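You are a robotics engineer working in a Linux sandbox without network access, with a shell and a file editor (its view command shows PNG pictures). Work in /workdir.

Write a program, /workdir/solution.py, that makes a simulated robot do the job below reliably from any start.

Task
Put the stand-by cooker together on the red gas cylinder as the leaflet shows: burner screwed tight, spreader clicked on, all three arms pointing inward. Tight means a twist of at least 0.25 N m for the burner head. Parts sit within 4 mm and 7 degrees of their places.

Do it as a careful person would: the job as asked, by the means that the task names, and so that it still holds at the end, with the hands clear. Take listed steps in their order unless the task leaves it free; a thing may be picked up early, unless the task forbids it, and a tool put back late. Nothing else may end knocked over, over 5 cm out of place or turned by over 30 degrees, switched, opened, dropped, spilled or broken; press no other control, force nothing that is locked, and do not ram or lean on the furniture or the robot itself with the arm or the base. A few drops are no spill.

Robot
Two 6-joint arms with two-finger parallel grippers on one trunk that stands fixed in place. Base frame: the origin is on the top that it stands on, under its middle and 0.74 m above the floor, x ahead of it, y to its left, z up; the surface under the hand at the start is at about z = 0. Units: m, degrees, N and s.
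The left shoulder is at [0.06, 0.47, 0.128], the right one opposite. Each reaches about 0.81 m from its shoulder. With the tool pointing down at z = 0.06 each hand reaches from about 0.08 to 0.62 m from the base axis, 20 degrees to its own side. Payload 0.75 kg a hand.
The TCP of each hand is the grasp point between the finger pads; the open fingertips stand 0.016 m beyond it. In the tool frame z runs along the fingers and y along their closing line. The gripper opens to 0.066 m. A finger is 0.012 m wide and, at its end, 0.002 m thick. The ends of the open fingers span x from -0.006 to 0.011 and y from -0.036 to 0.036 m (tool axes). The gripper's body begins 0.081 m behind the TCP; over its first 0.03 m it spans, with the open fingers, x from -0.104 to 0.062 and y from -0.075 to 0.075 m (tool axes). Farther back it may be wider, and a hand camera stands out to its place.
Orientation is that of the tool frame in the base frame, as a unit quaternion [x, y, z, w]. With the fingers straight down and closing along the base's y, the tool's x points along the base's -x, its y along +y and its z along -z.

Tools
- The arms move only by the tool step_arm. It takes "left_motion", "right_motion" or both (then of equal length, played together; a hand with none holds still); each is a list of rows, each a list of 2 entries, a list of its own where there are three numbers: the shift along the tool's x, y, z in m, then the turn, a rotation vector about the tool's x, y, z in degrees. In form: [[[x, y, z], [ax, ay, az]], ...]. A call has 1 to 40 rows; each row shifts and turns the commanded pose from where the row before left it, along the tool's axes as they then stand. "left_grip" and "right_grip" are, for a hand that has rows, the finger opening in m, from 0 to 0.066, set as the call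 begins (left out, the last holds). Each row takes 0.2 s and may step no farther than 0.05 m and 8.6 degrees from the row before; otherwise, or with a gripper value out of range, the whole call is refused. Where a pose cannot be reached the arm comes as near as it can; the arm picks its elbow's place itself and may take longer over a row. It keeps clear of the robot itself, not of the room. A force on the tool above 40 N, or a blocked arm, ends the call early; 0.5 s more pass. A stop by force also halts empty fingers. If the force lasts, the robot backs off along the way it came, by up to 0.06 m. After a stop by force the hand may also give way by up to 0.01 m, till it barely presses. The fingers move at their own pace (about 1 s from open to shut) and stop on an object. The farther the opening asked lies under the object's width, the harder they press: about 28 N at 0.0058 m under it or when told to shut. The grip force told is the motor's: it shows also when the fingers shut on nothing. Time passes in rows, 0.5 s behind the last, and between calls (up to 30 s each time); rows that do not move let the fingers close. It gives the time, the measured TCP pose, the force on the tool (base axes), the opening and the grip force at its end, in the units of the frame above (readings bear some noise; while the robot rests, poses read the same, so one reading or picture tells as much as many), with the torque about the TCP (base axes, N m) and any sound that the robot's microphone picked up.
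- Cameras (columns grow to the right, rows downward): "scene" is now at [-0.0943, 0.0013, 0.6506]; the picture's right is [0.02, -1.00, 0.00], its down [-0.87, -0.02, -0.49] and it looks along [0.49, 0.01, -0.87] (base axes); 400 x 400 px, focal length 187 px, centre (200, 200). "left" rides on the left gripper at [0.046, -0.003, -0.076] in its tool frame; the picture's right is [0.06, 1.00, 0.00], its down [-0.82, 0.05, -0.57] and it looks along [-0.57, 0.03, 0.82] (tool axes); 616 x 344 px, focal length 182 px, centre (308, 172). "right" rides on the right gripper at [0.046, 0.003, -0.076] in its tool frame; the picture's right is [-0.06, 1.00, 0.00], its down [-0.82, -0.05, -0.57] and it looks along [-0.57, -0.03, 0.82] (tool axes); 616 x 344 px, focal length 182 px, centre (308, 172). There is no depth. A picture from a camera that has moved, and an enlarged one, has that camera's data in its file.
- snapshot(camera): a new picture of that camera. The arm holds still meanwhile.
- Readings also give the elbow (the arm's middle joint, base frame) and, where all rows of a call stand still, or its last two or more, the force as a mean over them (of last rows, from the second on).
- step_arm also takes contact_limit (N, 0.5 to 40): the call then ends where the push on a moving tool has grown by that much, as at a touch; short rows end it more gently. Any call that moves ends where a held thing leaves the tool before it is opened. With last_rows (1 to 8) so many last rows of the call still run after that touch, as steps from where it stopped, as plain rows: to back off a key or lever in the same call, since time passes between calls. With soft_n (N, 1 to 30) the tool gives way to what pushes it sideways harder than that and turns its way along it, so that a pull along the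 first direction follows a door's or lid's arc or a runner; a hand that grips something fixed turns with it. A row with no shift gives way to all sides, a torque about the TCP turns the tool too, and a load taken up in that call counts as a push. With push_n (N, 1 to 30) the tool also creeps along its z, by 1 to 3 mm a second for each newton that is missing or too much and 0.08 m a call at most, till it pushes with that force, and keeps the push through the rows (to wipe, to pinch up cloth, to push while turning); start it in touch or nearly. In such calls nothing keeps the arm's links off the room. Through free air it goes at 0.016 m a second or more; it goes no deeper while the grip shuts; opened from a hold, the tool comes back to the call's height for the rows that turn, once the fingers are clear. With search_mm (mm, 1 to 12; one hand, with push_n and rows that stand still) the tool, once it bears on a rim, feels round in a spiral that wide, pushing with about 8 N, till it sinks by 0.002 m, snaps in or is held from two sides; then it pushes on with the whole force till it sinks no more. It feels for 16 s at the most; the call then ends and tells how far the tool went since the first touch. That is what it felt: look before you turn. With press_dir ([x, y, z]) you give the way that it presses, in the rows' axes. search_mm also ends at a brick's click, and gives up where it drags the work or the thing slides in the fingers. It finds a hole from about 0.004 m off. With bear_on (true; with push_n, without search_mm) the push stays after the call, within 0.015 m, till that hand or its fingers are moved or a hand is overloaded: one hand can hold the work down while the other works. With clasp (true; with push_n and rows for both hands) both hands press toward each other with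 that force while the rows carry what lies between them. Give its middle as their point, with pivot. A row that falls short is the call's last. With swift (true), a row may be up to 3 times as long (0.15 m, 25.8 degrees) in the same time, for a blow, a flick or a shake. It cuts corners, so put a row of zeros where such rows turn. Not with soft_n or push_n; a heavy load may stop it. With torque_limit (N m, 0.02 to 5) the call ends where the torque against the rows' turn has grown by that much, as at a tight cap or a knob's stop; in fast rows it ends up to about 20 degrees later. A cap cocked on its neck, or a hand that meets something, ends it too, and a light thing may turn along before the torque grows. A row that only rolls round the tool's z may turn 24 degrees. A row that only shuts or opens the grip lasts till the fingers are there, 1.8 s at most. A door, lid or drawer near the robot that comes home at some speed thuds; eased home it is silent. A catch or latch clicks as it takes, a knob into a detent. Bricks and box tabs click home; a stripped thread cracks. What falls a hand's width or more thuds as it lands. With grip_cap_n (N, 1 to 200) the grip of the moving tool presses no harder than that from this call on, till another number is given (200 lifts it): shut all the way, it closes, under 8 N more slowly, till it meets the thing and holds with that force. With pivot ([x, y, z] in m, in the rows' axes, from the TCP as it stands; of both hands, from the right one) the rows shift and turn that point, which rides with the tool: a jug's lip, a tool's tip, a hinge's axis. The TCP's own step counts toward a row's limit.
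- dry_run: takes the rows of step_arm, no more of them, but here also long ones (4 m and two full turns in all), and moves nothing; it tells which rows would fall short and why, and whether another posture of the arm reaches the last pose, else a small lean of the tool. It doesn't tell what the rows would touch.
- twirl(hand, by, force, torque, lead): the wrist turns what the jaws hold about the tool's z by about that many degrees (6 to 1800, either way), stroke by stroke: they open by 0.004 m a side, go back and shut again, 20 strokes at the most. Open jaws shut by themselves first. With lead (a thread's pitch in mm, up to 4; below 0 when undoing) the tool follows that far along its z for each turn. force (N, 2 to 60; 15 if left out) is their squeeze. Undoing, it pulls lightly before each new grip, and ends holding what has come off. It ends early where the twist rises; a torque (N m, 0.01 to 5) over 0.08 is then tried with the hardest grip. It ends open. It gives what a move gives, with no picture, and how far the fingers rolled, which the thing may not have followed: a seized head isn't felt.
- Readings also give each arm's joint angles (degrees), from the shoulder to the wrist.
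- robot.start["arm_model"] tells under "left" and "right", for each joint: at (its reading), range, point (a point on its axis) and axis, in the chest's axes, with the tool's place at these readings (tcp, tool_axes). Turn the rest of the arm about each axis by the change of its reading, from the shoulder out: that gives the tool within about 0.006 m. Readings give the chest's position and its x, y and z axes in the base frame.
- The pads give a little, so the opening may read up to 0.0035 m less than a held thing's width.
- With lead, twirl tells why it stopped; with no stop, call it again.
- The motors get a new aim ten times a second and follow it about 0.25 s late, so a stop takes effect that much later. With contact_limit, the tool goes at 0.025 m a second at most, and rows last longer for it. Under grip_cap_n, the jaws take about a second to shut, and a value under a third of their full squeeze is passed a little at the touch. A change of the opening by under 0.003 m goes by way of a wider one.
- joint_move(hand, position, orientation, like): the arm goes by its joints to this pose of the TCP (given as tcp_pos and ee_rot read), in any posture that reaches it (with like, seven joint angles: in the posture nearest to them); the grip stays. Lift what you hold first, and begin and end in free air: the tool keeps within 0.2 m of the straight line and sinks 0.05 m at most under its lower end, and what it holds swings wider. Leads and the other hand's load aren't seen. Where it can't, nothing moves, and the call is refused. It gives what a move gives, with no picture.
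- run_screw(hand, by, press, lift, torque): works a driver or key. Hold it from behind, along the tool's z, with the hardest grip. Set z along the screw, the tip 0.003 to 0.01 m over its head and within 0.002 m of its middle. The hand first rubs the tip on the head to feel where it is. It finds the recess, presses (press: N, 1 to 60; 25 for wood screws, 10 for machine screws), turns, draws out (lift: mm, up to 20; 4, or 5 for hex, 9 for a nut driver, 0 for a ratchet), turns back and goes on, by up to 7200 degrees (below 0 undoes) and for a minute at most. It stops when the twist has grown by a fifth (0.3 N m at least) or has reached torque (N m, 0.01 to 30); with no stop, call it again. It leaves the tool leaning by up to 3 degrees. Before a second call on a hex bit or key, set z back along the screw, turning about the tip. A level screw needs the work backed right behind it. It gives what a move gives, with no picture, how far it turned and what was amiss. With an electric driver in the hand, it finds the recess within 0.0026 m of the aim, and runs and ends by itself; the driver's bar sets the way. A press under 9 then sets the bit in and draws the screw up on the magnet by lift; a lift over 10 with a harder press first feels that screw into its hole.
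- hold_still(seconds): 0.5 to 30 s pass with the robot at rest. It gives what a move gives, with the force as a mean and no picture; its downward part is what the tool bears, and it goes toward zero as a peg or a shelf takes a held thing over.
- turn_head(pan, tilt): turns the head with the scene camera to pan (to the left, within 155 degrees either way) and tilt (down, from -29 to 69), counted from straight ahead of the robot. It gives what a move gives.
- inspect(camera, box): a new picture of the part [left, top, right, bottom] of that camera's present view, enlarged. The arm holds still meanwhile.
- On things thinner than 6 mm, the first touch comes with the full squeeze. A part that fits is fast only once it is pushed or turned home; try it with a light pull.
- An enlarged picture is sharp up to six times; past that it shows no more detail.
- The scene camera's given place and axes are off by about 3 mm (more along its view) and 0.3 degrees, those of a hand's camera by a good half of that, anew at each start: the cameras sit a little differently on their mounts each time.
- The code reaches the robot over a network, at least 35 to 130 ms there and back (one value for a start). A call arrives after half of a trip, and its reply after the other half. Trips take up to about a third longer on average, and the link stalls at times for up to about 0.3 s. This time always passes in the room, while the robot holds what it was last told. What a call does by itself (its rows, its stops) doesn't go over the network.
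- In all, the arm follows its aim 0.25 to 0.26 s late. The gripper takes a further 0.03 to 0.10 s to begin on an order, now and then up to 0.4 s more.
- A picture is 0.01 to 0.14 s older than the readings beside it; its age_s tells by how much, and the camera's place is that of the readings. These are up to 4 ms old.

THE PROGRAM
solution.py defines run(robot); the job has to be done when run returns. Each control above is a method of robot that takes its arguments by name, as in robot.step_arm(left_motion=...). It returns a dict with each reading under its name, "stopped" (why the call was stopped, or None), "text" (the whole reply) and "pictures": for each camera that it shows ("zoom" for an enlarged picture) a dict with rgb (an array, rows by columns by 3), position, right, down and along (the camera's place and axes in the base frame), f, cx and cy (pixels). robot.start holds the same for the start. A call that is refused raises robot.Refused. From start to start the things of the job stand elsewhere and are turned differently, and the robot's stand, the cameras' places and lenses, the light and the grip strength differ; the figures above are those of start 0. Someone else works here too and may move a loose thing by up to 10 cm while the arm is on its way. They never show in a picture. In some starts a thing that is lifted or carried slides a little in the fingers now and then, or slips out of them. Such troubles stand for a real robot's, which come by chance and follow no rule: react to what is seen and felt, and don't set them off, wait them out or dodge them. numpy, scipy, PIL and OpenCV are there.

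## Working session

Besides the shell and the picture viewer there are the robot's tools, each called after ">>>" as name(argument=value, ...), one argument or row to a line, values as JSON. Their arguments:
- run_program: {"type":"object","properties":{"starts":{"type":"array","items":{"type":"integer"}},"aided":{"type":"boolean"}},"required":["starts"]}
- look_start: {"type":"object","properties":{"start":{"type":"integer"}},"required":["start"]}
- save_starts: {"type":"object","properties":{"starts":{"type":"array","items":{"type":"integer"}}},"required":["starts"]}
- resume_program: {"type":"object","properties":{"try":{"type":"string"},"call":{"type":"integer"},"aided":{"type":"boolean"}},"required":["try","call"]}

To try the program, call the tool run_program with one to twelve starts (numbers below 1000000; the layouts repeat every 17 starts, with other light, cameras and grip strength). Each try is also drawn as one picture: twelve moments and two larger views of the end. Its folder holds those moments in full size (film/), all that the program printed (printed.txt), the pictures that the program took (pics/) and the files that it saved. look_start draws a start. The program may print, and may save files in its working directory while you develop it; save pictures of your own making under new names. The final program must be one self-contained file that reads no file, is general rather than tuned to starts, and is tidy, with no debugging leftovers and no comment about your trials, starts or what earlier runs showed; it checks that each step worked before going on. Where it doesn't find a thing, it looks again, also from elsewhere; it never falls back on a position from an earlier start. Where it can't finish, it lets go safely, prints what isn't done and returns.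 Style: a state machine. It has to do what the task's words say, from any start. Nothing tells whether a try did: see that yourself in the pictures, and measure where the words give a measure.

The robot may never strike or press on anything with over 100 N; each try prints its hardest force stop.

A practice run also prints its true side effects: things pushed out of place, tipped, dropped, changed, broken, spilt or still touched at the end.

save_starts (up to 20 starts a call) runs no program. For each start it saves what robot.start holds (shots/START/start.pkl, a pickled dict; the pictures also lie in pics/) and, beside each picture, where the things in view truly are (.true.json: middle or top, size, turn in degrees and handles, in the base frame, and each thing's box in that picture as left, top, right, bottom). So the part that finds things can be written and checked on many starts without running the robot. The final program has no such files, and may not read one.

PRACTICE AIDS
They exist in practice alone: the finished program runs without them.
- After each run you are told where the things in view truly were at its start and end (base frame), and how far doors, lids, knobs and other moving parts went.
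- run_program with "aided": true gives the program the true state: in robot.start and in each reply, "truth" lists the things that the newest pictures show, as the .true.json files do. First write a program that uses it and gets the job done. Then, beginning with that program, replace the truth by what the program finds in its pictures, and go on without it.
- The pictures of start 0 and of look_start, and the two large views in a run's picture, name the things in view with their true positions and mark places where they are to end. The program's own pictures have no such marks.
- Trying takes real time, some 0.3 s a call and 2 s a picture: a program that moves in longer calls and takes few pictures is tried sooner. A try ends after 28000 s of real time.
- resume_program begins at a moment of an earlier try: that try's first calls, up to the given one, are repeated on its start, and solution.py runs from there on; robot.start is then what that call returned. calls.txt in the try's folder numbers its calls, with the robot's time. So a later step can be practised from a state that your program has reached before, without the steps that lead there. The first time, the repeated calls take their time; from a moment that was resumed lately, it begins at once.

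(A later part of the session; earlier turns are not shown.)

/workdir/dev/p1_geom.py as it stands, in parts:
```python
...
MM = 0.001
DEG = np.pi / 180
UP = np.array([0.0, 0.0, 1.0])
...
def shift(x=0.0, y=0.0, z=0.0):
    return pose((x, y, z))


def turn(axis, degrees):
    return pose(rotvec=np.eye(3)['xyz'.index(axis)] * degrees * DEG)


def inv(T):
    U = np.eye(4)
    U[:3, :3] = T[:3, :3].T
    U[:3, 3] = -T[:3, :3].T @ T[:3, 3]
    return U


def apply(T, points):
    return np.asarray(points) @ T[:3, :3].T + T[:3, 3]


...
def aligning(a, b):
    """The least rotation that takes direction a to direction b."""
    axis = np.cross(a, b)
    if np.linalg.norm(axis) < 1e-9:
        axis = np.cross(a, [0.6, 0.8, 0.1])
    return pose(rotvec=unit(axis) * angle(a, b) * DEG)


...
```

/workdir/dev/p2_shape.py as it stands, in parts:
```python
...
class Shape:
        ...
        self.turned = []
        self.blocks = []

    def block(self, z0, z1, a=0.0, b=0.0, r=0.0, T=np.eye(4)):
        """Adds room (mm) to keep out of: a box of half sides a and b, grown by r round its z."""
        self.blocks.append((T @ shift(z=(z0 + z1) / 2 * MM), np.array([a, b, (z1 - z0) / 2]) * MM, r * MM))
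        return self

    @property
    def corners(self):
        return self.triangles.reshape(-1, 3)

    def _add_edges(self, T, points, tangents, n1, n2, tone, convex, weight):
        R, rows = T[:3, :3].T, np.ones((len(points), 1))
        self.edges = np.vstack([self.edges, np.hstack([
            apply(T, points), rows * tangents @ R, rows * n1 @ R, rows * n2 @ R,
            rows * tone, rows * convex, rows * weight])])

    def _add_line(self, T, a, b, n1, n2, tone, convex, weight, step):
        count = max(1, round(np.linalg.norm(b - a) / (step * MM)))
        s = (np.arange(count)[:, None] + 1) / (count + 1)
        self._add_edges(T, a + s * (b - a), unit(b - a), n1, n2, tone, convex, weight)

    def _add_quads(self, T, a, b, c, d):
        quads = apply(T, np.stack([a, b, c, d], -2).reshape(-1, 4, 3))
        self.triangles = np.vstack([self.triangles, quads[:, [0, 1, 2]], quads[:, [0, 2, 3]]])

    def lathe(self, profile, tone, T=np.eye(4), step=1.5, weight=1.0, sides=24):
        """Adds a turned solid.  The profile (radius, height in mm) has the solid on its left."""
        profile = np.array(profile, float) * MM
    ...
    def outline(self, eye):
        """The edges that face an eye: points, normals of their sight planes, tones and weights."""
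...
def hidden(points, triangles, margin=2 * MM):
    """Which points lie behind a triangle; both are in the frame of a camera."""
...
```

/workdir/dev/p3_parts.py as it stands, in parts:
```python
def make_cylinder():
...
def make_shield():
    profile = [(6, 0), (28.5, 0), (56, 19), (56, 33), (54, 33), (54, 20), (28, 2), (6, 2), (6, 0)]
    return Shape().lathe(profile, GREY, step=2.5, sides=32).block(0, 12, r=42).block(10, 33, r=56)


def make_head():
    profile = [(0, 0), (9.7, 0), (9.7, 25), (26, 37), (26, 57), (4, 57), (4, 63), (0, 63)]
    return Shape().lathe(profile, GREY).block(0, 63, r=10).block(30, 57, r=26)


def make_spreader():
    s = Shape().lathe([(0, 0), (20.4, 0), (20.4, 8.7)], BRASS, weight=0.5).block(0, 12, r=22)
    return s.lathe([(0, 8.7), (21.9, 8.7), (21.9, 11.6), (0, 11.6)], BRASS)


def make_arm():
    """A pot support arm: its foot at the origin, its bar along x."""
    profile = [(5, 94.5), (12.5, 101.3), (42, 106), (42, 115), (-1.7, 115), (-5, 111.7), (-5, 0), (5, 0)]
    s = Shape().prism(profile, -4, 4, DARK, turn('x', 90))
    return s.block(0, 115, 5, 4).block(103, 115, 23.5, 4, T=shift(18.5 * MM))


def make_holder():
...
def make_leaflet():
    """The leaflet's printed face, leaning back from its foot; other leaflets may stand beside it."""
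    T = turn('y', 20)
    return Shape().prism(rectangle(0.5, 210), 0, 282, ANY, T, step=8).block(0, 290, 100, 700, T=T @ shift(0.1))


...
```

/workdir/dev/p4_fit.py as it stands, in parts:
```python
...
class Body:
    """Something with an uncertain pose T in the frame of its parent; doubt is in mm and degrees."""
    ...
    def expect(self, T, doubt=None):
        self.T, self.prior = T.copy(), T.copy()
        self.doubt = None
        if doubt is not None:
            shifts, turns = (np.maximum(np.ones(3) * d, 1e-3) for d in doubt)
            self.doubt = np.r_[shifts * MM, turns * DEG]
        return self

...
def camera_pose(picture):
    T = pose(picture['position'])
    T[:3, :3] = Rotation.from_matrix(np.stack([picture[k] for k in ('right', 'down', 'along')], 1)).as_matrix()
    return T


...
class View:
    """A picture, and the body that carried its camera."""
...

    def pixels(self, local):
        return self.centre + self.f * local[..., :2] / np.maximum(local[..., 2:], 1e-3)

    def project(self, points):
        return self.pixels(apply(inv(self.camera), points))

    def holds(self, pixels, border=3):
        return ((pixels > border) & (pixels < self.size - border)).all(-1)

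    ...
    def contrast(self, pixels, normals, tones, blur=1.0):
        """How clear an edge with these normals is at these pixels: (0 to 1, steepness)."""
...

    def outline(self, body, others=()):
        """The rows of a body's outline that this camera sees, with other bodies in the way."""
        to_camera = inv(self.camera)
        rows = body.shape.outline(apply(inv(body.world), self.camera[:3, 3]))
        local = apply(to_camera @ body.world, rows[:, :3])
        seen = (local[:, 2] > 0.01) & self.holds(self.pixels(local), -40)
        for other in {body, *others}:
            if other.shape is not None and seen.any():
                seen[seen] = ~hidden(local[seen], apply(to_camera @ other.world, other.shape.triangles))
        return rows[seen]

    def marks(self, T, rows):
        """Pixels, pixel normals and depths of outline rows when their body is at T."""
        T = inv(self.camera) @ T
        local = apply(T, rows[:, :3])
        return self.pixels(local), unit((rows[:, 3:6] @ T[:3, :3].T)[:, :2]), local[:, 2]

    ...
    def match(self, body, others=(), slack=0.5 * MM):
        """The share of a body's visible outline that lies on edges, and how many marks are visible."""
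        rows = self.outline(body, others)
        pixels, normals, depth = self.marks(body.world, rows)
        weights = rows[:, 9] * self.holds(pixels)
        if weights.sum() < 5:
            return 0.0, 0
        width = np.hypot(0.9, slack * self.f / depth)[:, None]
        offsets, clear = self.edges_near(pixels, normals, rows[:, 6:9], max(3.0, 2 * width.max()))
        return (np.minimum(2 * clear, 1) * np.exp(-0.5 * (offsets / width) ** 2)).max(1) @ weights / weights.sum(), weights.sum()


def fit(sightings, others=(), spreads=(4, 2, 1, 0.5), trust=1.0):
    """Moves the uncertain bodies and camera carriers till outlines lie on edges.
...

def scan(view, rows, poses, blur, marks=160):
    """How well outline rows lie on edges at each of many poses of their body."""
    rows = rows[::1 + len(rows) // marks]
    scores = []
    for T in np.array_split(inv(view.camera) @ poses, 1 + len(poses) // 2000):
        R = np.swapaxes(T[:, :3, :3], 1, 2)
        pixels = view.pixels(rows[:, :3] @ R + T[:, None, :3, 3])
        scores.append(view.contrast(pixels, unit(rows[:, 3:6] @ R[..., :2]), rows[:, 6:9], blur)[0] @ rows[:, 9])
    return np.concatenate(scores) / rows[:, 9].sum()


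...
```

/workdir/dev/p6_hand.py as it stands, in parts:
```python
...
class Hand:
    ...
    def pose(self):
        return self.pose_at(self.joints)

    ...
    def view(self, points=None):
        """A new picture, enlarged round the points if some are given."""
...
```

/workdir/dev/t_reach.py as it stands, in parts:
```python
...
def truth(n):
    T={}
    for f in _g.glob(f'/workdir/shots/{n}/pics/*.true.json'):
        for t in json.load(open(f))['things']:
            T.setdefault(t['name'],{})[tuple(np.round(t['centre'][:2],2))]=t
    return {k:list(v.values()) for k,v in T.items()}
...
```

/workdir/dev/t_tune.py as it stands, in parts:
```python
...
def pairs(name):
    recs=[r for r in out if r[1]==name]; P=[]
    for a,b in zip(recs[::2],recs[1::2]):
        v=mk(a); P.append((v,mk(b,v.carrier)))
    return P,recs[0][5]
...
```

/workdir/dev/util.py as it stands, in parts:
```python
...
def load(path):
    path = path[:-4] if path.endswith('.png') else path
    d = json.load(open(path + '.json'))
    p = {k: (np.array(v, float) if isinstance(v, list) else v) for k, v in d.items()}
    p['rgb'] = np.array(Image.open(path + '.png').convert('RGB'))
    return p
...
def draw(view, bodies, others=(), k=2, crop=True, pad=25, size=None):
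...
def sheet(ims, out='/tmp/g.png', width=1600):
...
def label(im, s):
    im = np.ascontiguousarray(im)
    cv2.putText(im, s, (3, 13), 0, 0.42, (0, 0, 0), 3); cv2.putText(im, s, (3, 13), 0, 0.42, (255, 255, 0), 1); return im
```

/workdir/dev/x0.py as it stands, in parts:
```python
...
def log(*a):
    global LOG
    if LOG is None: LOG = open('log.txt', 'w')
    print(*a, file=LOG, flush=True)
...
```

View /tmp/g.png

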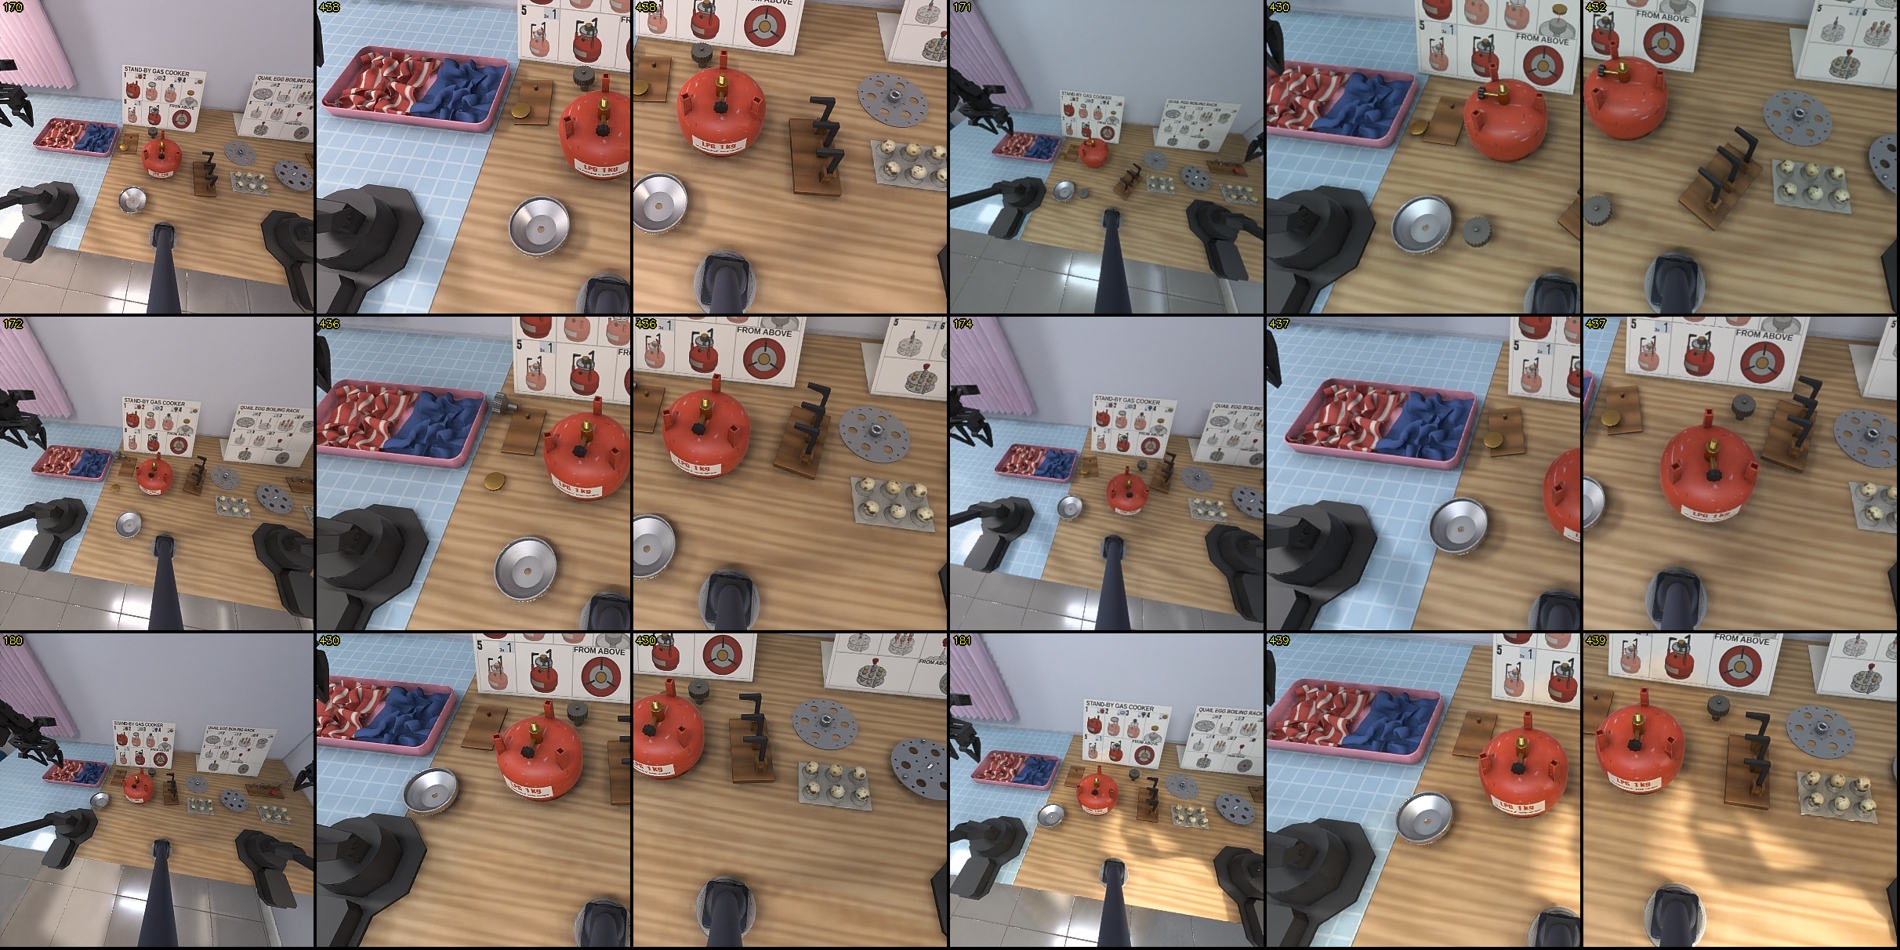

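```bash
cd /workdir/dev; python3 - <<'EOF'
s=open('p4_fit.py').read()
a=s.index('def scan(view'); 
s=s[:a]+'''# ---------------------------------------------------------------------------- searching in pictures

class Sieve:
    """A reduced picture's edges, sorted by their direction, for trying an outline at very many poses."""

    WAYS = 16

    def __init__(self, view, pixels_apart):
        self.view, self.maps = view.reduced(min(1.0, 2.0 / pixels_apart)), {}

    def _map(self, tone):
        if tone not in self.maps:
            pixels = np.moveaxis(np.indices(self.view.size), 0, -1) + 0.5
            ways = np.arange(self.WAYS) * 2 * np.pi / self.WAYS
            clear = np.array([self.view.contrast(pixels, np.array([np.cos(a), np.sin(a)]), np.array(tone))[0] for a in ways])
            clutter = cv2.GaussianBlur(clear.mean(0), (0, 0), 4)
            self.maps[tone] = np.pad(clear - clutter, ((0, 0), (1, 1), (1, 1)))
        return self.maps[tone]

    def scores(self, T, rows, shifts, marks=80):
        """How well outline rows lie on edges when their body, at T, is shifted by each of some shifts."""
        rows = rows[np.linspace(0, len(rows) - 1, min(marks, len(rows))).astype(int)]
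        to_camera = inv(self.view.camera)
        normals = self.view.marks(T, rows)[1]
        ways = np.round(np.arctan2(normals[:, 1], normals[:, 0]) / (2 * np.pi) * self.WAYS).astype(int) % self.WAYS
        points, shifts = apply(to_camera @ T, rows[:, :3]), shifts @ to_camera[:3, :3].T
        scale = self.view.f / np.maximum(points[:, 2:] + shifts[:, 2], 0.01)
        u, v = (np.clip((points[:, k, None] + shifts[:, k]) * scale + self.view.centre[k] + 1, 0, self.view.size[k] + 1).astype(int)
                for k in (0, 1))
        return sum(row[9] * self._map(tuple(row[6:9]))[ways[i], u[i], v[i]] for i, row in enumerate(rows)) / rows[:, 9].sum()


def leaders(scores, places, apart, count):
    """Indices of the best scores whose places lie apart."""
    chosen, scores = [], np.array(scores)
    while len(chosen) < count and scores.max() > 0:
        chosen.append(scores.argmax())
        scores[np.linalg.norm(places - places[chosen[-1]], axis=1) < apart] = 0
    return chosen


def grid(*ranges):
    """All combinations of values within +-reach at a step, for (reach, step) pairs."""
    values = [np.arange(-round(reach / step), round(reach / step) + 1) * step for reach, step in ranges]
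    return np.stack(np.meshgrid(*values), -1).reshape(-1, len(ranges))


def sweep(view, shape, poses, shifts, step, doubt, others=(), count=5, apart=0.02):
    """Tries a shape at some poses, each shifted by each of the shifts (a step apart).

    Gives the best few as (match, fitted body), the best first."""
    middles = apply(poses[0], shape.middle) + shifts
    local = apply(inv(view.camera), middles)
    seen = (local[:, 2] > 0.02) & view.holds(view.pixels(local), -10)
    for other in others:
        if len(shifts) > 1000 and seen.any():
            seen[seen] = ~hidden(local[seen], apply(inv(view.camera) @ other.world, other.shape.triangles))
    if not seen.any():
        return []
    shifts, depth = shifts[seen], np.median(local[seen, 2])
    sieve = Sieve(view, step * view.f / depth)
    scores = np.zeros((len(poses), len(shifts)))
    cells = np.unique(np.round(shifts / (0.3 * depth)), axis=0, return_inverse=True)[1].ravel()
    for cell in range(cells.max() + 1):
        middle = shifts[cells == cell].mean(0)
        for k, T in enumerate(poses):
            rows = view.outline(Body(shape, pose(middle) @ T), others if cells.max() == 0 else (), border=-400)
            if len(rows) > 10:
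                scores[k, cells == cell] = sieve.scores(pose(middle) @ T, rows, shifts[cells == cell] - middle)
    results = []
    for i in leaders(scores.max(0), shifts, apart, count):
        body = Body(shape, pose(shifts[i]) @ poses[scores[:, i].argmax()], doubt)
        fit([(view, body)], others, (0.7 * step / MM, 0.4 * step / MM, 0.2 * step / MM))
        results.append((view.match(body, others), body))
    return sorted(results, key=lambda result: -result[0])


def orient(view, body, others=(), reach=8.0):
    """Finds how a hand's camera is truly turned, to within reach degrees, from a body that it sees."""
    hand, C, rows = view.carrier, view.camera, view.outline(body, others)
    if len(rows) < 20:
        return 0.0
    sight = C @ aligning(UP, apply(inv(C) @ body.world, rows[:, :3].mean(0)))
    swings = grid((reach, 0.8), (reach, 0.8), (0.6 * reach, 1.6))
    turned = [sight @ pose(rotvec=swing * DEG) @ inv(sight) for swing in swings]
    sieve = Sieve(view, 0.8 * DEG * view.f)
    scores = [sieve.scores(T @ body.world, rows, np.zeros((1, 3)))[0] for T in turned]
    start, doubt, body.doubt, results = hand.T, body.doubt, None, []
    for i in leaders(scores, swings * [1, 1, 0.5], 1.6, 4):
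        hand.T = inv(turned[i]) @ start
        fit([(view, body)], others, (5, 3, 2, 1.5, 1, 0.5))
        results.append((view.match(body, others), hand.T))
    body.doubt = doubt
    score, hand.T = max(results, key=lambda result: result[0], default=(0.0, start))
    return score
'''
s=s.replace('''    def pixels(self, local):''','''    def reduced(self, scale):
        rgb = cv2.resize(self.rgb, None, fx=scale, fy=scale, interpolation=cv2.INTER_AREA)
        cx, cy = self.centre * scale
        return View(dict(rgb=rgb, f=self.f * scale, cx=cx, cy=cy), self.carrier, self.mount)

    def pixels(self, local):''')
s=s.replace('def outline(self, body, others=()):','def outline(self, body, others=(), border=-40):').replace('self.holds(self.pixels(local), -40)','self.holds(self.pixels(local), border)')
s=s.replace('''"""The share of a body's visible outline that lies on edges, and how many marks are visible."""''','''"""The share of a body's visible outline that lies on edges; a little outline counts for less."""''')
s=s.replace("            return 0.0, 0\n","            return 0.0\n").replace("@ weights / weights.sum(), weights.sum()","@ weights / max(weights.sum(), 50)")
open('p4_fit.py','w').write(s)
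s=open('p2_shape.py').read()
s=s.replace('''    def _add_edges(''','''    @property
    def middle(self):
        return (self.corners.min(0) + self.corners.max(0)) / 2

    def add(self, other, T):
        """Adds another shape at a pose."""
        self.triangles = np.vstack([self.triangles, apply(T, other.triangles)])
        e = other.edges
        self._add_edges(T, e[:, :3], e[:, 3:6], e[:, 6:9], e[:, 9:12], e[:, 12:15], e[:, 15:16], e[:, 16:])
        self.turned += [(T @ place, *rest) for place, *rest in other.turned]
        self.blocks += [(T @ place, *rest) for place, *rest in other.blocks]
        return self

    def _add_edges(''',1)
open('p2_shape.py','w').write(s)
EOF
cat > t_det.py <<'EOF'
from all import *
import glob, time
from t_reach import truth
def data(n): return pickle.load(open(glob.glob(f'/workdir/runs/*_start{n}/data.pkl')[0],'rb'))
def sv(p): return View(p,Body(None,np.eye(4)),camera_pose(p))
def places(step): return np.c_[grid((0.32,step),(0.45,step)),np.zeros(len(grid((0.32,step),(0.45,step))))]+[0.33,0.08,0]
def yaws(T,step,span=360): return [turn('z',a)@T for a in range(0,span,step)]
rack=make_holder()
for k in(-1,0,1): rack.add(make_arm(),shift(0,0.055*k,0.015)@turn('y',1))
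flat=((4,4,1),(.3,.3,5))
S={'stand-by cooker leaflet':(make_leaflet(),[turn('z',a) for a in range(-12,13,3)],0.01,((8,8,1),(.2,1,2))),
   'small gas cylinder':(make_cylinder(),yaws(np.eye(4),15,120),0.005,flat),
   'arm holder':(rack,yaws(np.eye(4),6),0.004,flat),
   'wind shield':(make_shield(),[np.eye(4)],0.004,flat),
   'burner head':(make_head(),[shift(z=.002)],0.004,((4,4,4),(1,1,0))),
   'lying':(make_head(),yaws(shift(z=.026)@turn('y',78)@shift(z=-.04),20),0.004,((4,4,4),(6,6,0))),
   'flame spreader':(make_spreader(),[shift(z=.004)],0.003,((4,4,4),(6,6,0)))}
if __name__=='__main__':
  for n in map(int,sys.argv[1:]):
    d=data(n); TR=truth(n%17); TR.update({t['name']:[t] for t in d['truth']}); known=[]; out=[]
    V=[sv(p) for p in d['tiles']]; W=sv(d['whole'])
    for name,(shape,poses,step,doubt) in S.items():
        t0=time.time(); res=[]
        for v in ([W] if 'leaf' in name else V): res+=sweep(v,shape,poses,places(step)+([.2,0,0] if 'leaf' in name else 0),step,doubt,known,count=4)
        res.sort(key=lambda r:-r[0]); t=TR.get(name if name!='lying' else 'burner head')
        c=np.array(t[0]['centre'][:2]) if t else np.zeros(2)
        off=lambda b: np.linalg.norm(apply(b.T,[.0965,0,0] if 'leaf' in name else b.shape.middle)[:2]-c)/MM
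        good=[r for r in res if off(r[1])<15]; bad=[r for r in res if off(r[1])>=15]
        z=''
        if good and name in d:
            b=good[0][1]; b.expect(b.T,doubt); v=sv(d[name]); fit([(v,b)],known,(2,1,.5)); z=f'z{v.match(b,known):.2f}'
        out.append(f"{name.split()[-1][:4]} {good[0][0] if good else 0:.2f}({off(good[0][1]) if good else 0:.0f}){z}/{bad[0][0] if bad else 0:.2f} {time.time()-t0:.0f}s")
        if good and name not in('burner head','lying'): known.append(good[0][1])
    print(n,' | '.join(out),flush=True)
EOF
export OMP_NUM_THREADS=1; python3 t_det.py 170 171 172 173 174 175 176 177 178 > /tmp/o1.txt 2>&1 & python3 t_det.py 179 180 181 182 183 184 185 186 > /tmp/o2.txt 2>&1; wait; cat /tmp/o1.txt /tmp/o2.txt
```

```text
170 leaf 0.00(0)/0.76 0s | cyli 0.70(2)z0.75/0.33 2s | hold 0.74(3)/0.55 12s | shie 0.65(1)z0.74/0.35 1s | head 0.78(4)z0.69/0.67 1s | lyin 0.60(4)/0.57 3s | spre 0.83(3)z0.84/0.53 2s
171 leaf 0.65(6)/0.67 0s | cyli 0.55(1)z0.69/0.30 2s | hold 0.77(5)/0.81 11s | shie 0.62(5)z0.59/0.31 1s | head 0.73(3)z0.55/0.57 1s | lyin 0.00(0)/0.53 2s | spre 0.63(7)z0.49/0.51 2s
172 leaf 0.70(5)/0.55 0s | cyli 0.62(4)z0.77/0.36 2s | hold 0.81(7)/0.56 8s | shie 0.64(9)z0.57/0.31 1s | head 0.00(0)/0.61 1s | lyin 0.00(0)/0.56 2s | spre 0.83(8)z0.84/0.56 1s
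173 leaf 0.77(12)/0.55 0s | cyli 0.62(5)z0.73/0.29 2s | hold 0.77(3)/0.54 9s | shie 0.61(3)z0.63/0.31 1s | head 0.00(0)/0.60 1s | lyin 0.00(0)/0.44 2s | spre 0.84(7)z0.80/0.55 2s
174 leaf 0.00(0)/0.73 0s | cyli 0.66(4)z0.76/0.31 2s | hold 0.72(6)/0.46 10s | shie 0.61(3)z0.57/0.31 1s | head 0.81(9)z0.69/0.61 1s | lyin 0.00(0)/0.58 2s | spre 0.85(4)z0.84/0.49 2s
175 leaf 0.00(0)/0.73 0s | cyli 0.65(3)z0.73/0.31 2s | hold 0.76(1)/0.51 9s | shie 0.62(2)z0.64/0.35 1s | head 0.68(7)z0.67/0.64 1s | lyin 0.00(0)/0.55 2s | spre 0.74(4)z0.76/0.58 2s
176 leaf 0.73(4)/0.55 0s | cyli 0.56(3)z0.73/0.28 2s | hold 0.70(2)/0.45 9s | shie 0.62(3)z0.67/0.41 1s | head 0.70(1)z0.68/0.61 1s | lyin 0.00(0)/0.48 2s | spre 0.87(2)z0.83/0.52 2s
177 leaf 0.75(7)/0.57 0s | cyli 0.41(4)z0.45/0.34 2s | hold 0.73(4)/0.53 9s | shie 0.63(3)z0.62/0.33 1s | head 0.62(4)z0.53/0.59 1s | lyin 0.49(8)/0.54 2s | spre 0.81(3)z0.76/0.57 2s
178 leaf 0.00(0)/0.74 0s | cyli 0.58(1)z0.73/0.26 2s | hold 0.79(4)/0.55 10s | shie 0.63(4)z0.71/0.34 1s | head 0.75(2)z0.71/0.54 1s | lyin 0.54(8)/0.58 2s | spre 0.83(2)z0.84/0.48 2s
179 leaf 0.00(0)/0.65 0s | cyli 0.46(4)z0.39/0.32 2s | hold 0.70(3)/0.49 12s | shie 0.56(6)z0.46/0.32 1s | head 0.79(8)z0.75/0.56 1s | lyin 0.73(5)/0.65 3s | spre 0.81(3)z0.79/0.53 2s
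180 leaf 0.00(0)/0.74 0s | cyli 0.59(12)z0.79/0.34 2s | hold 0.80(10)/0.54 10s | shie 0.64(7)z0.58/0.34 1s | head 0.73(14)z0.72/0.43 1s | lyin 0.00(0)/0.60 2s | spre 0.00(0)/0.61 2s
181 leaf 0.00(0)/0.75 0s | cyli 0.60(2)z0.70/0.28 2s | hold 0.77(2)/0.55 9s | shie 0.63(2)z0.65/0.35 1s | head 0.80(5)z0.68/0.59 1s | lyin 0.59(3)/0.58 2s | spre 0.00(0)/0.51 1s
182 leaf 0.72(5)/0.61 0s | cyli 0.63(4)z0.73/0.33 2s | hold 0.75(1)/0.51 8s | shie 0.62(2)z0.55/0.31 1s | head 0.71(5)z0.70/0.56 1s | lyin 0.00(0)/0.51 2s | spre 0.80(3)z0.81/0.54 2s
183 leaf 0.00(0)/0.68 0s | cyli 0.59(6)z0.74/0.29 2s | hold 0.75(4)/0.51 9s | shie 0.63(2)z0.68/0.35 1s | head 0.78(8)z0.71/0.69 1s | lyin 0.64(5)/0.61 2s | spre 0.84(5)z0.81/0.60 2s
184 leaf 0.69(6)/0.54 0s | cyli 0.64(6)z0.74/0.31 2s | hold 0.73(5)/0.49 9s | shie 0.61(5)z0.55/0.30 1s | head 0.78(5)z0.63/0.60 1s | lyin 0.00(0)/0.45 2s | spre 0.80(7)z0.81/0.50 1s
185 leaf 0.75(9)/0.60 0s | cyli 0.61(8)z0.71/0.33 2s | hold 0.72(4)/0.48 8s | shie 0.60(5)z0.62/0.34 1s | head 0.64(10)z0.61/0.59 1s | lyin 0.00(0)/0.46 2s | spre 0.71(6)z0.78/0.52 2s
186 leaf 0.00(0)/0.74 0s | cyli 0.67(2)z0.75/0.33 2s | hold 0.76(3)/0.51 10s | shie 0.61(2)z0.70/0.42 1s | head 0.75(5)z0.68/0.55 1s | lyin 0.55(2)/0.54 2s | spre 0.85(2)z0.83/0.52 2s
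```

```bash
cd /workdir/dev; cat > t_det2.py <<'EOF'
from t_det import *
ims=[]
for n in (170,171,172,173,175,183):
    d=data(n); V=[sv(p) for p in d['tiles']]; W=sv(d['whole']); known=[]
    shape,poses,step,doubt=S['stand-by cooker leaflet']; known.append(sweep(W,shape,poses,places(step)+[.2,0,0],step,doubt)[0][1])
    t=[t for t in d['truth'] if 'cyl' in t['name']][0]; known.append(Body(make_cylinder(),shift(*t['centre'][:2])@turn('z',t['yaw']+90)))
    for name in ('burner head','lying','flame spreader'):
        shape,poses,step,doubt=S[name]
        res=sorted([(m,b,v) for v in V for m,b in sweep(v,shape,poses,places(step),step,doubt,known,count=4)],key=lambda r:-r[0])
        for m,b,v in res[:3]: ims.append(label(cv2.resize(draw(v,[b],known,k=3,pad=12),(170,170)),f'{n} {name[:4]} {m:.2f}'))
    ims.append(cv2.resize(d['burner head']['rgb'],(170,170)))
sheet(ims,width=1745)
EOF
python3 t_det2.py
```

```text
(no output)
```

View /tmp/g.png

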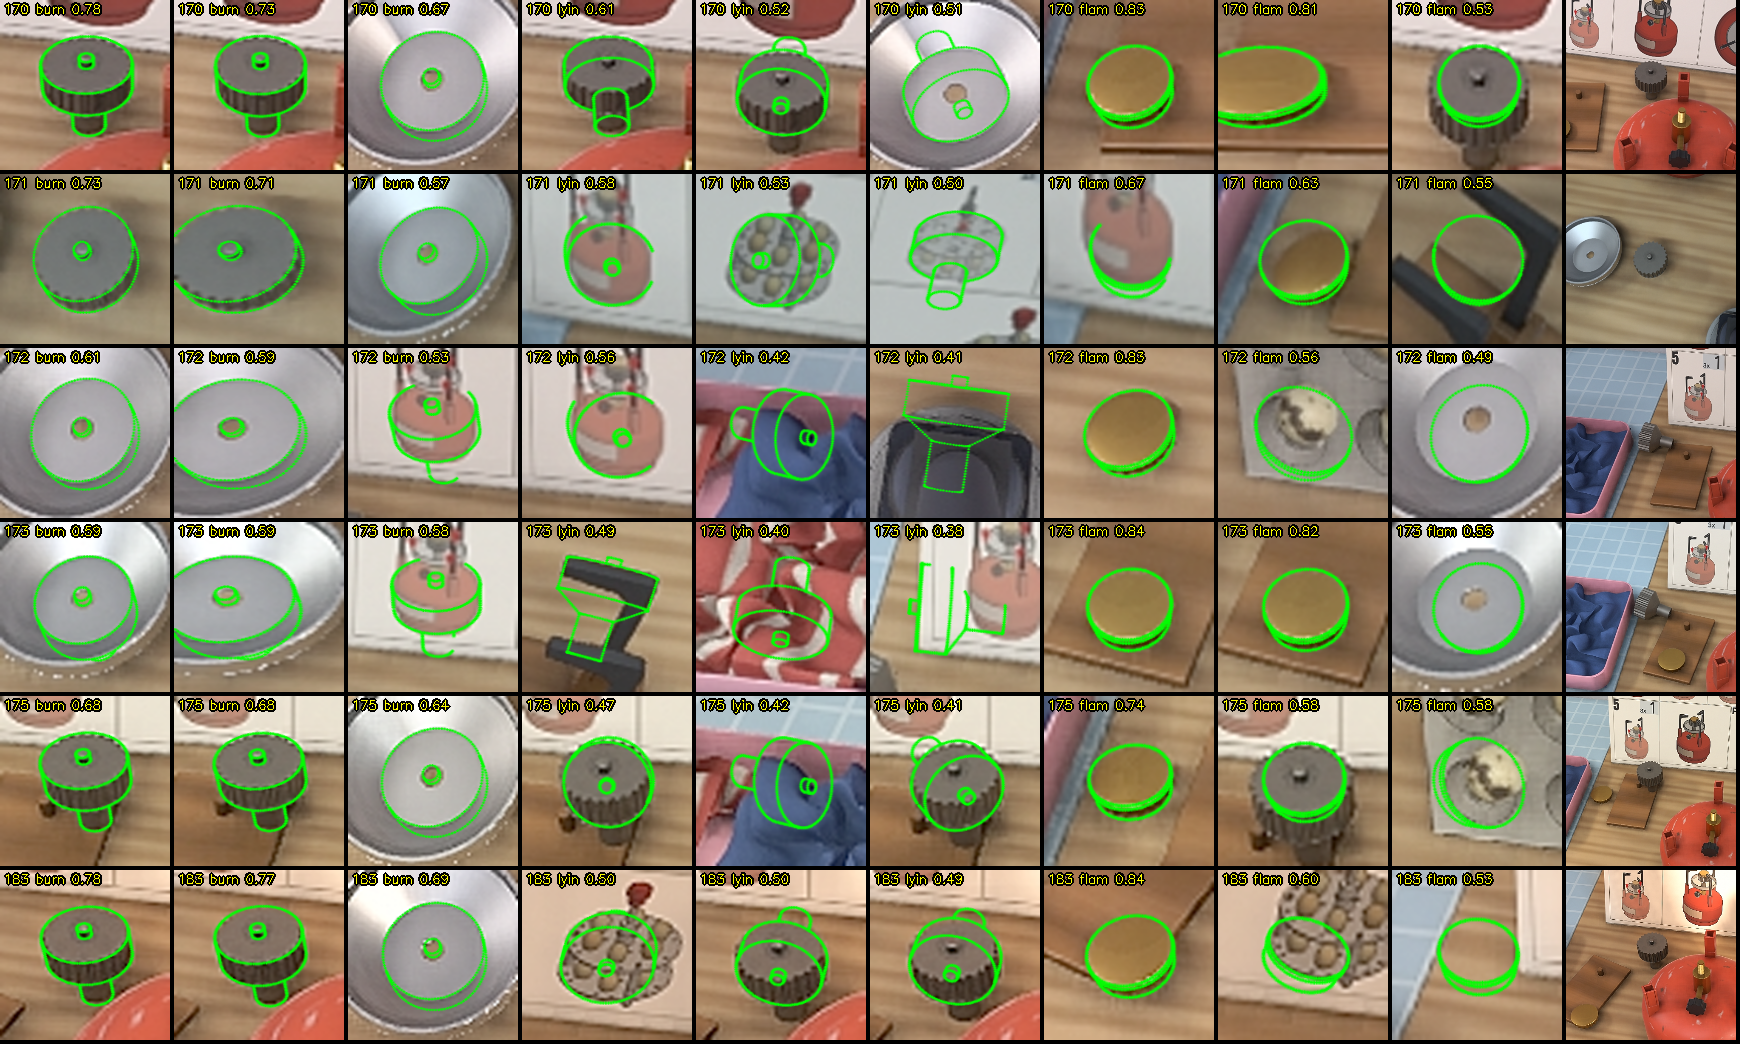

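```bash
cd /workdir/dev; cat > t_det3.py <<'EOF'
from t_det import *
ims=[]
for n in (172,173):
    d=data(n); t=[t for t in d['truth'] if 'head' in t['name']][0]; print(t)
    shape,poses,step,doubt=S['lying']
    for v in (sv(d['tiles'][1]),sv(d['burner head'])):
        sh=np.c_[grid((.02,.002),(.02,.002)),np.zeros(441)]+[*t['centre'][:2],0]
        for m,b in sweep(v,shape,poses,sh,0.004,doubt,count=2,apart=0.006): 
            ims.append(label(draw(v,[b],size=(400,400)),f'{m:.2f}')); print(m,apply(b.T,shape.middle),b.T[:3,2])
sheet(ims,width=1700)
def chroma(v,b):
    px=v.project(apply(b.world,b.shape.corners)); m=np.zeros(v.rgb.shape[:2],np.uint8); cv2.fillConvexPoly(m,cv2.convexHull(px.astype(np.int32)),1); m=cv2.erode(m,np.ones((5,5)))
    c=np.log(v.rgb[m>0]+8.); return np.r_[np.median(c[:,0]-c[:,1]),np.median(c[:,1]-c[:,2]),np.median(v.rgb[m>0].mean(1))]
for n in range(170,187):
    d=data(n); o=[]
    for name in ('burner head','flame spreader','wind shield'):
        if name not in d: continue
        t=[t for t in d['truth'] if t['name']==name][0]; shape,poses,step,doubt=S[name if t['tilt']<50 else 'lying']; v=sv(d[name])
        m,b=sweep(v,shape,poses,np.c_[grid((.02,.002),(.02,.002)),np.zeros(441)]+[*t['centre'][:2],0],0.004,doubt,count=2,apart=0.006)[0]
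        o.append(f'{name[:5]} {m:.2f} {np.round(chroma(v,b),2)}')
    c=np.log(d['tiles'][0]['rgb'].reshape(-1,3)+8.); print(n,*o,np.round([np.median(c[:,0]-c[:,1]),np.median(c[:,1]-c[:,2])],2))
EOF
python3 t_det3.py
```

```text
{'name': 'burner head', 'centre': [0.456, 0.311, 0.024], 'size': [0.052, 0.051, 0.063], 'yaw': -7.0, 'tilt': 78, 'foot_top_z': [-0.016, 0.064]}
0.4819618416783384 [0.4422 0.2996 0.028 ] [0.0225 0.9855 0.1684]
0.28872703655542525 [0.4499 0.3259 0.0255] [-0.5522 -0.7987  0.2391]
0.5156659058286751 [0.4471 0.303  0.0233] [0.0076 0.9751 0.2218]
0.3273356790229396 [0.4527 0.3272 0.0249] [-0.5167 -0.7904  0.3291]
{'name': 'burner head', 'centre': [0.49, 0.219, 0.024], 'size': [0.052, 0.051, 0.063], 'yaw': -25.0, 'tilt': 78, 'foot_top_z': [-0.018, 0.066]}
0.5272610103767862 [0.4972 0.2188 0.0227] [0.2138 0.9565 0.1983]
0.37844287053982156 [0.512  0.2393 0.0216] [-0.9247 -0.2097  0.3176]
0.35611177505964403 [0.5085 0.2373 0.0245] [-0.9211 -0.119   0.3707]
0.31282791498018997 [0.4985 0.2365 0.0276] [-0.9827 -0.0881  0.163 ]
170 burne 0.69 [ 0.1   0.04 88.  ] flame 0.83 [ 0.29  0.58 97.33] wind  0.72 [  0.05  -0.03 165.33] [0.22 0.24]
171 burne 0.55 [-0.03  0.02 95.  ] flame 0.76 [ 0.25  0.55 72.33] wind  0.58 [ -0.07  -0.05 134.  ] [0.11 0.23]
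172 burne 0.52 [ 0.11  0.07 70.67] flame 0.84 [ 0.27  0.59 92.  ] wind  0.55 [  0.02  -0.03 152.33] [0.21 0.26]
173 burne 0.36 [ 0.04  0.04 76.33] flame 0.80 [ 0.22  0.6  97.33] wind  0.63 [ -0.01  -0.02 148.33] [0.17 0.26]
174 burne 0.69 [ 0.02  0.01 76.  ] flame 0.83 [ 0.22  0.55 86.67] wind  0.56 [ -0.01  -0.05 148.33] [0.16 0.22]
175 burne 0.67 [ 0.08  0.12 89.67] flame 0.73 [ 0.28  0.65 93.67] wind  0.63 [  0.02   0.03 164.33] [0.19 0.32]
176 burne 0.49 [ 0.11  0.07 67.  ] flame 0.82 [ 0.29  0.59 74.33] wind  0.66 [  0.08   0.01 117.33] [0.29 0.26]
177 burne 0.55 [ 0.08  0.06 72.  ] flame 0.75 [ 0.23  0.57 77.  ] wind  0.62 [ -0.02  -0.04 116.  ] [0.17 0.24]
178 burne 0.71 [ 0.05  0.04 94.  ] flame 0.84 [  0.24   0.57 104.33] wind  0.70 [  0.02  -0.02 151.67] [0.17 0.23]
179 burne 0.74 [ 0.1   0.08 81.67] flame 0.78 [ 0.3   0.63 94.67] wind  0.45 [  0.07   0.02 144.  ] [0.25 0.3 ]
180 burne 0.72 [ 0.05  0.04 79.67] flame 0.27 [ 0.81  0.24 94.33] wind  0.57 [  0.    -0.04 135.67] [0.2  0.25]
181 burne 0.69 [ 0.01  0.01 81.  ] flame 0.20 [ 0.72  0.32 89.  ] wind  0.63 [ -0.01  -0.03 142.  ] [0.21 0.3 ]
182 burne 0.70 [ 0.1   0.05 70.67] flame 0.73 [ 0.33  0.59 70.  ] wind  0.54 [  0.05  -0.01 129.67] [0.24 0.27]
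183 burne 0.71 [ 0.18  0.15 89.33] flame 0.81 [ 0.32  0.62 96.67] wind  0.65 [  0.04  -0.01 142.33] [0.28 0.34]
184 burne 0.63 [ 0.14  0.11 98.33] flame 0.80 [ 0.34  0.66 89.67] wind  0.54 [  0.1    0.05 164.  ] [0.27 0.33]
185 burne 0.60 [ 0.1   0.09 83.33] flame 0.77 [ 0.28  0.64 92.33] wind  0.62 [  0.05   0.01 148.  ] [0.22 0.28]
186 burne 0.68 [ 0.07  0.08 78.  ] flame 0.83 [ 0.24  0.62 88.5 ] wind  0.68 [  0.01   0.   142.67] [0.19 0.28]
```

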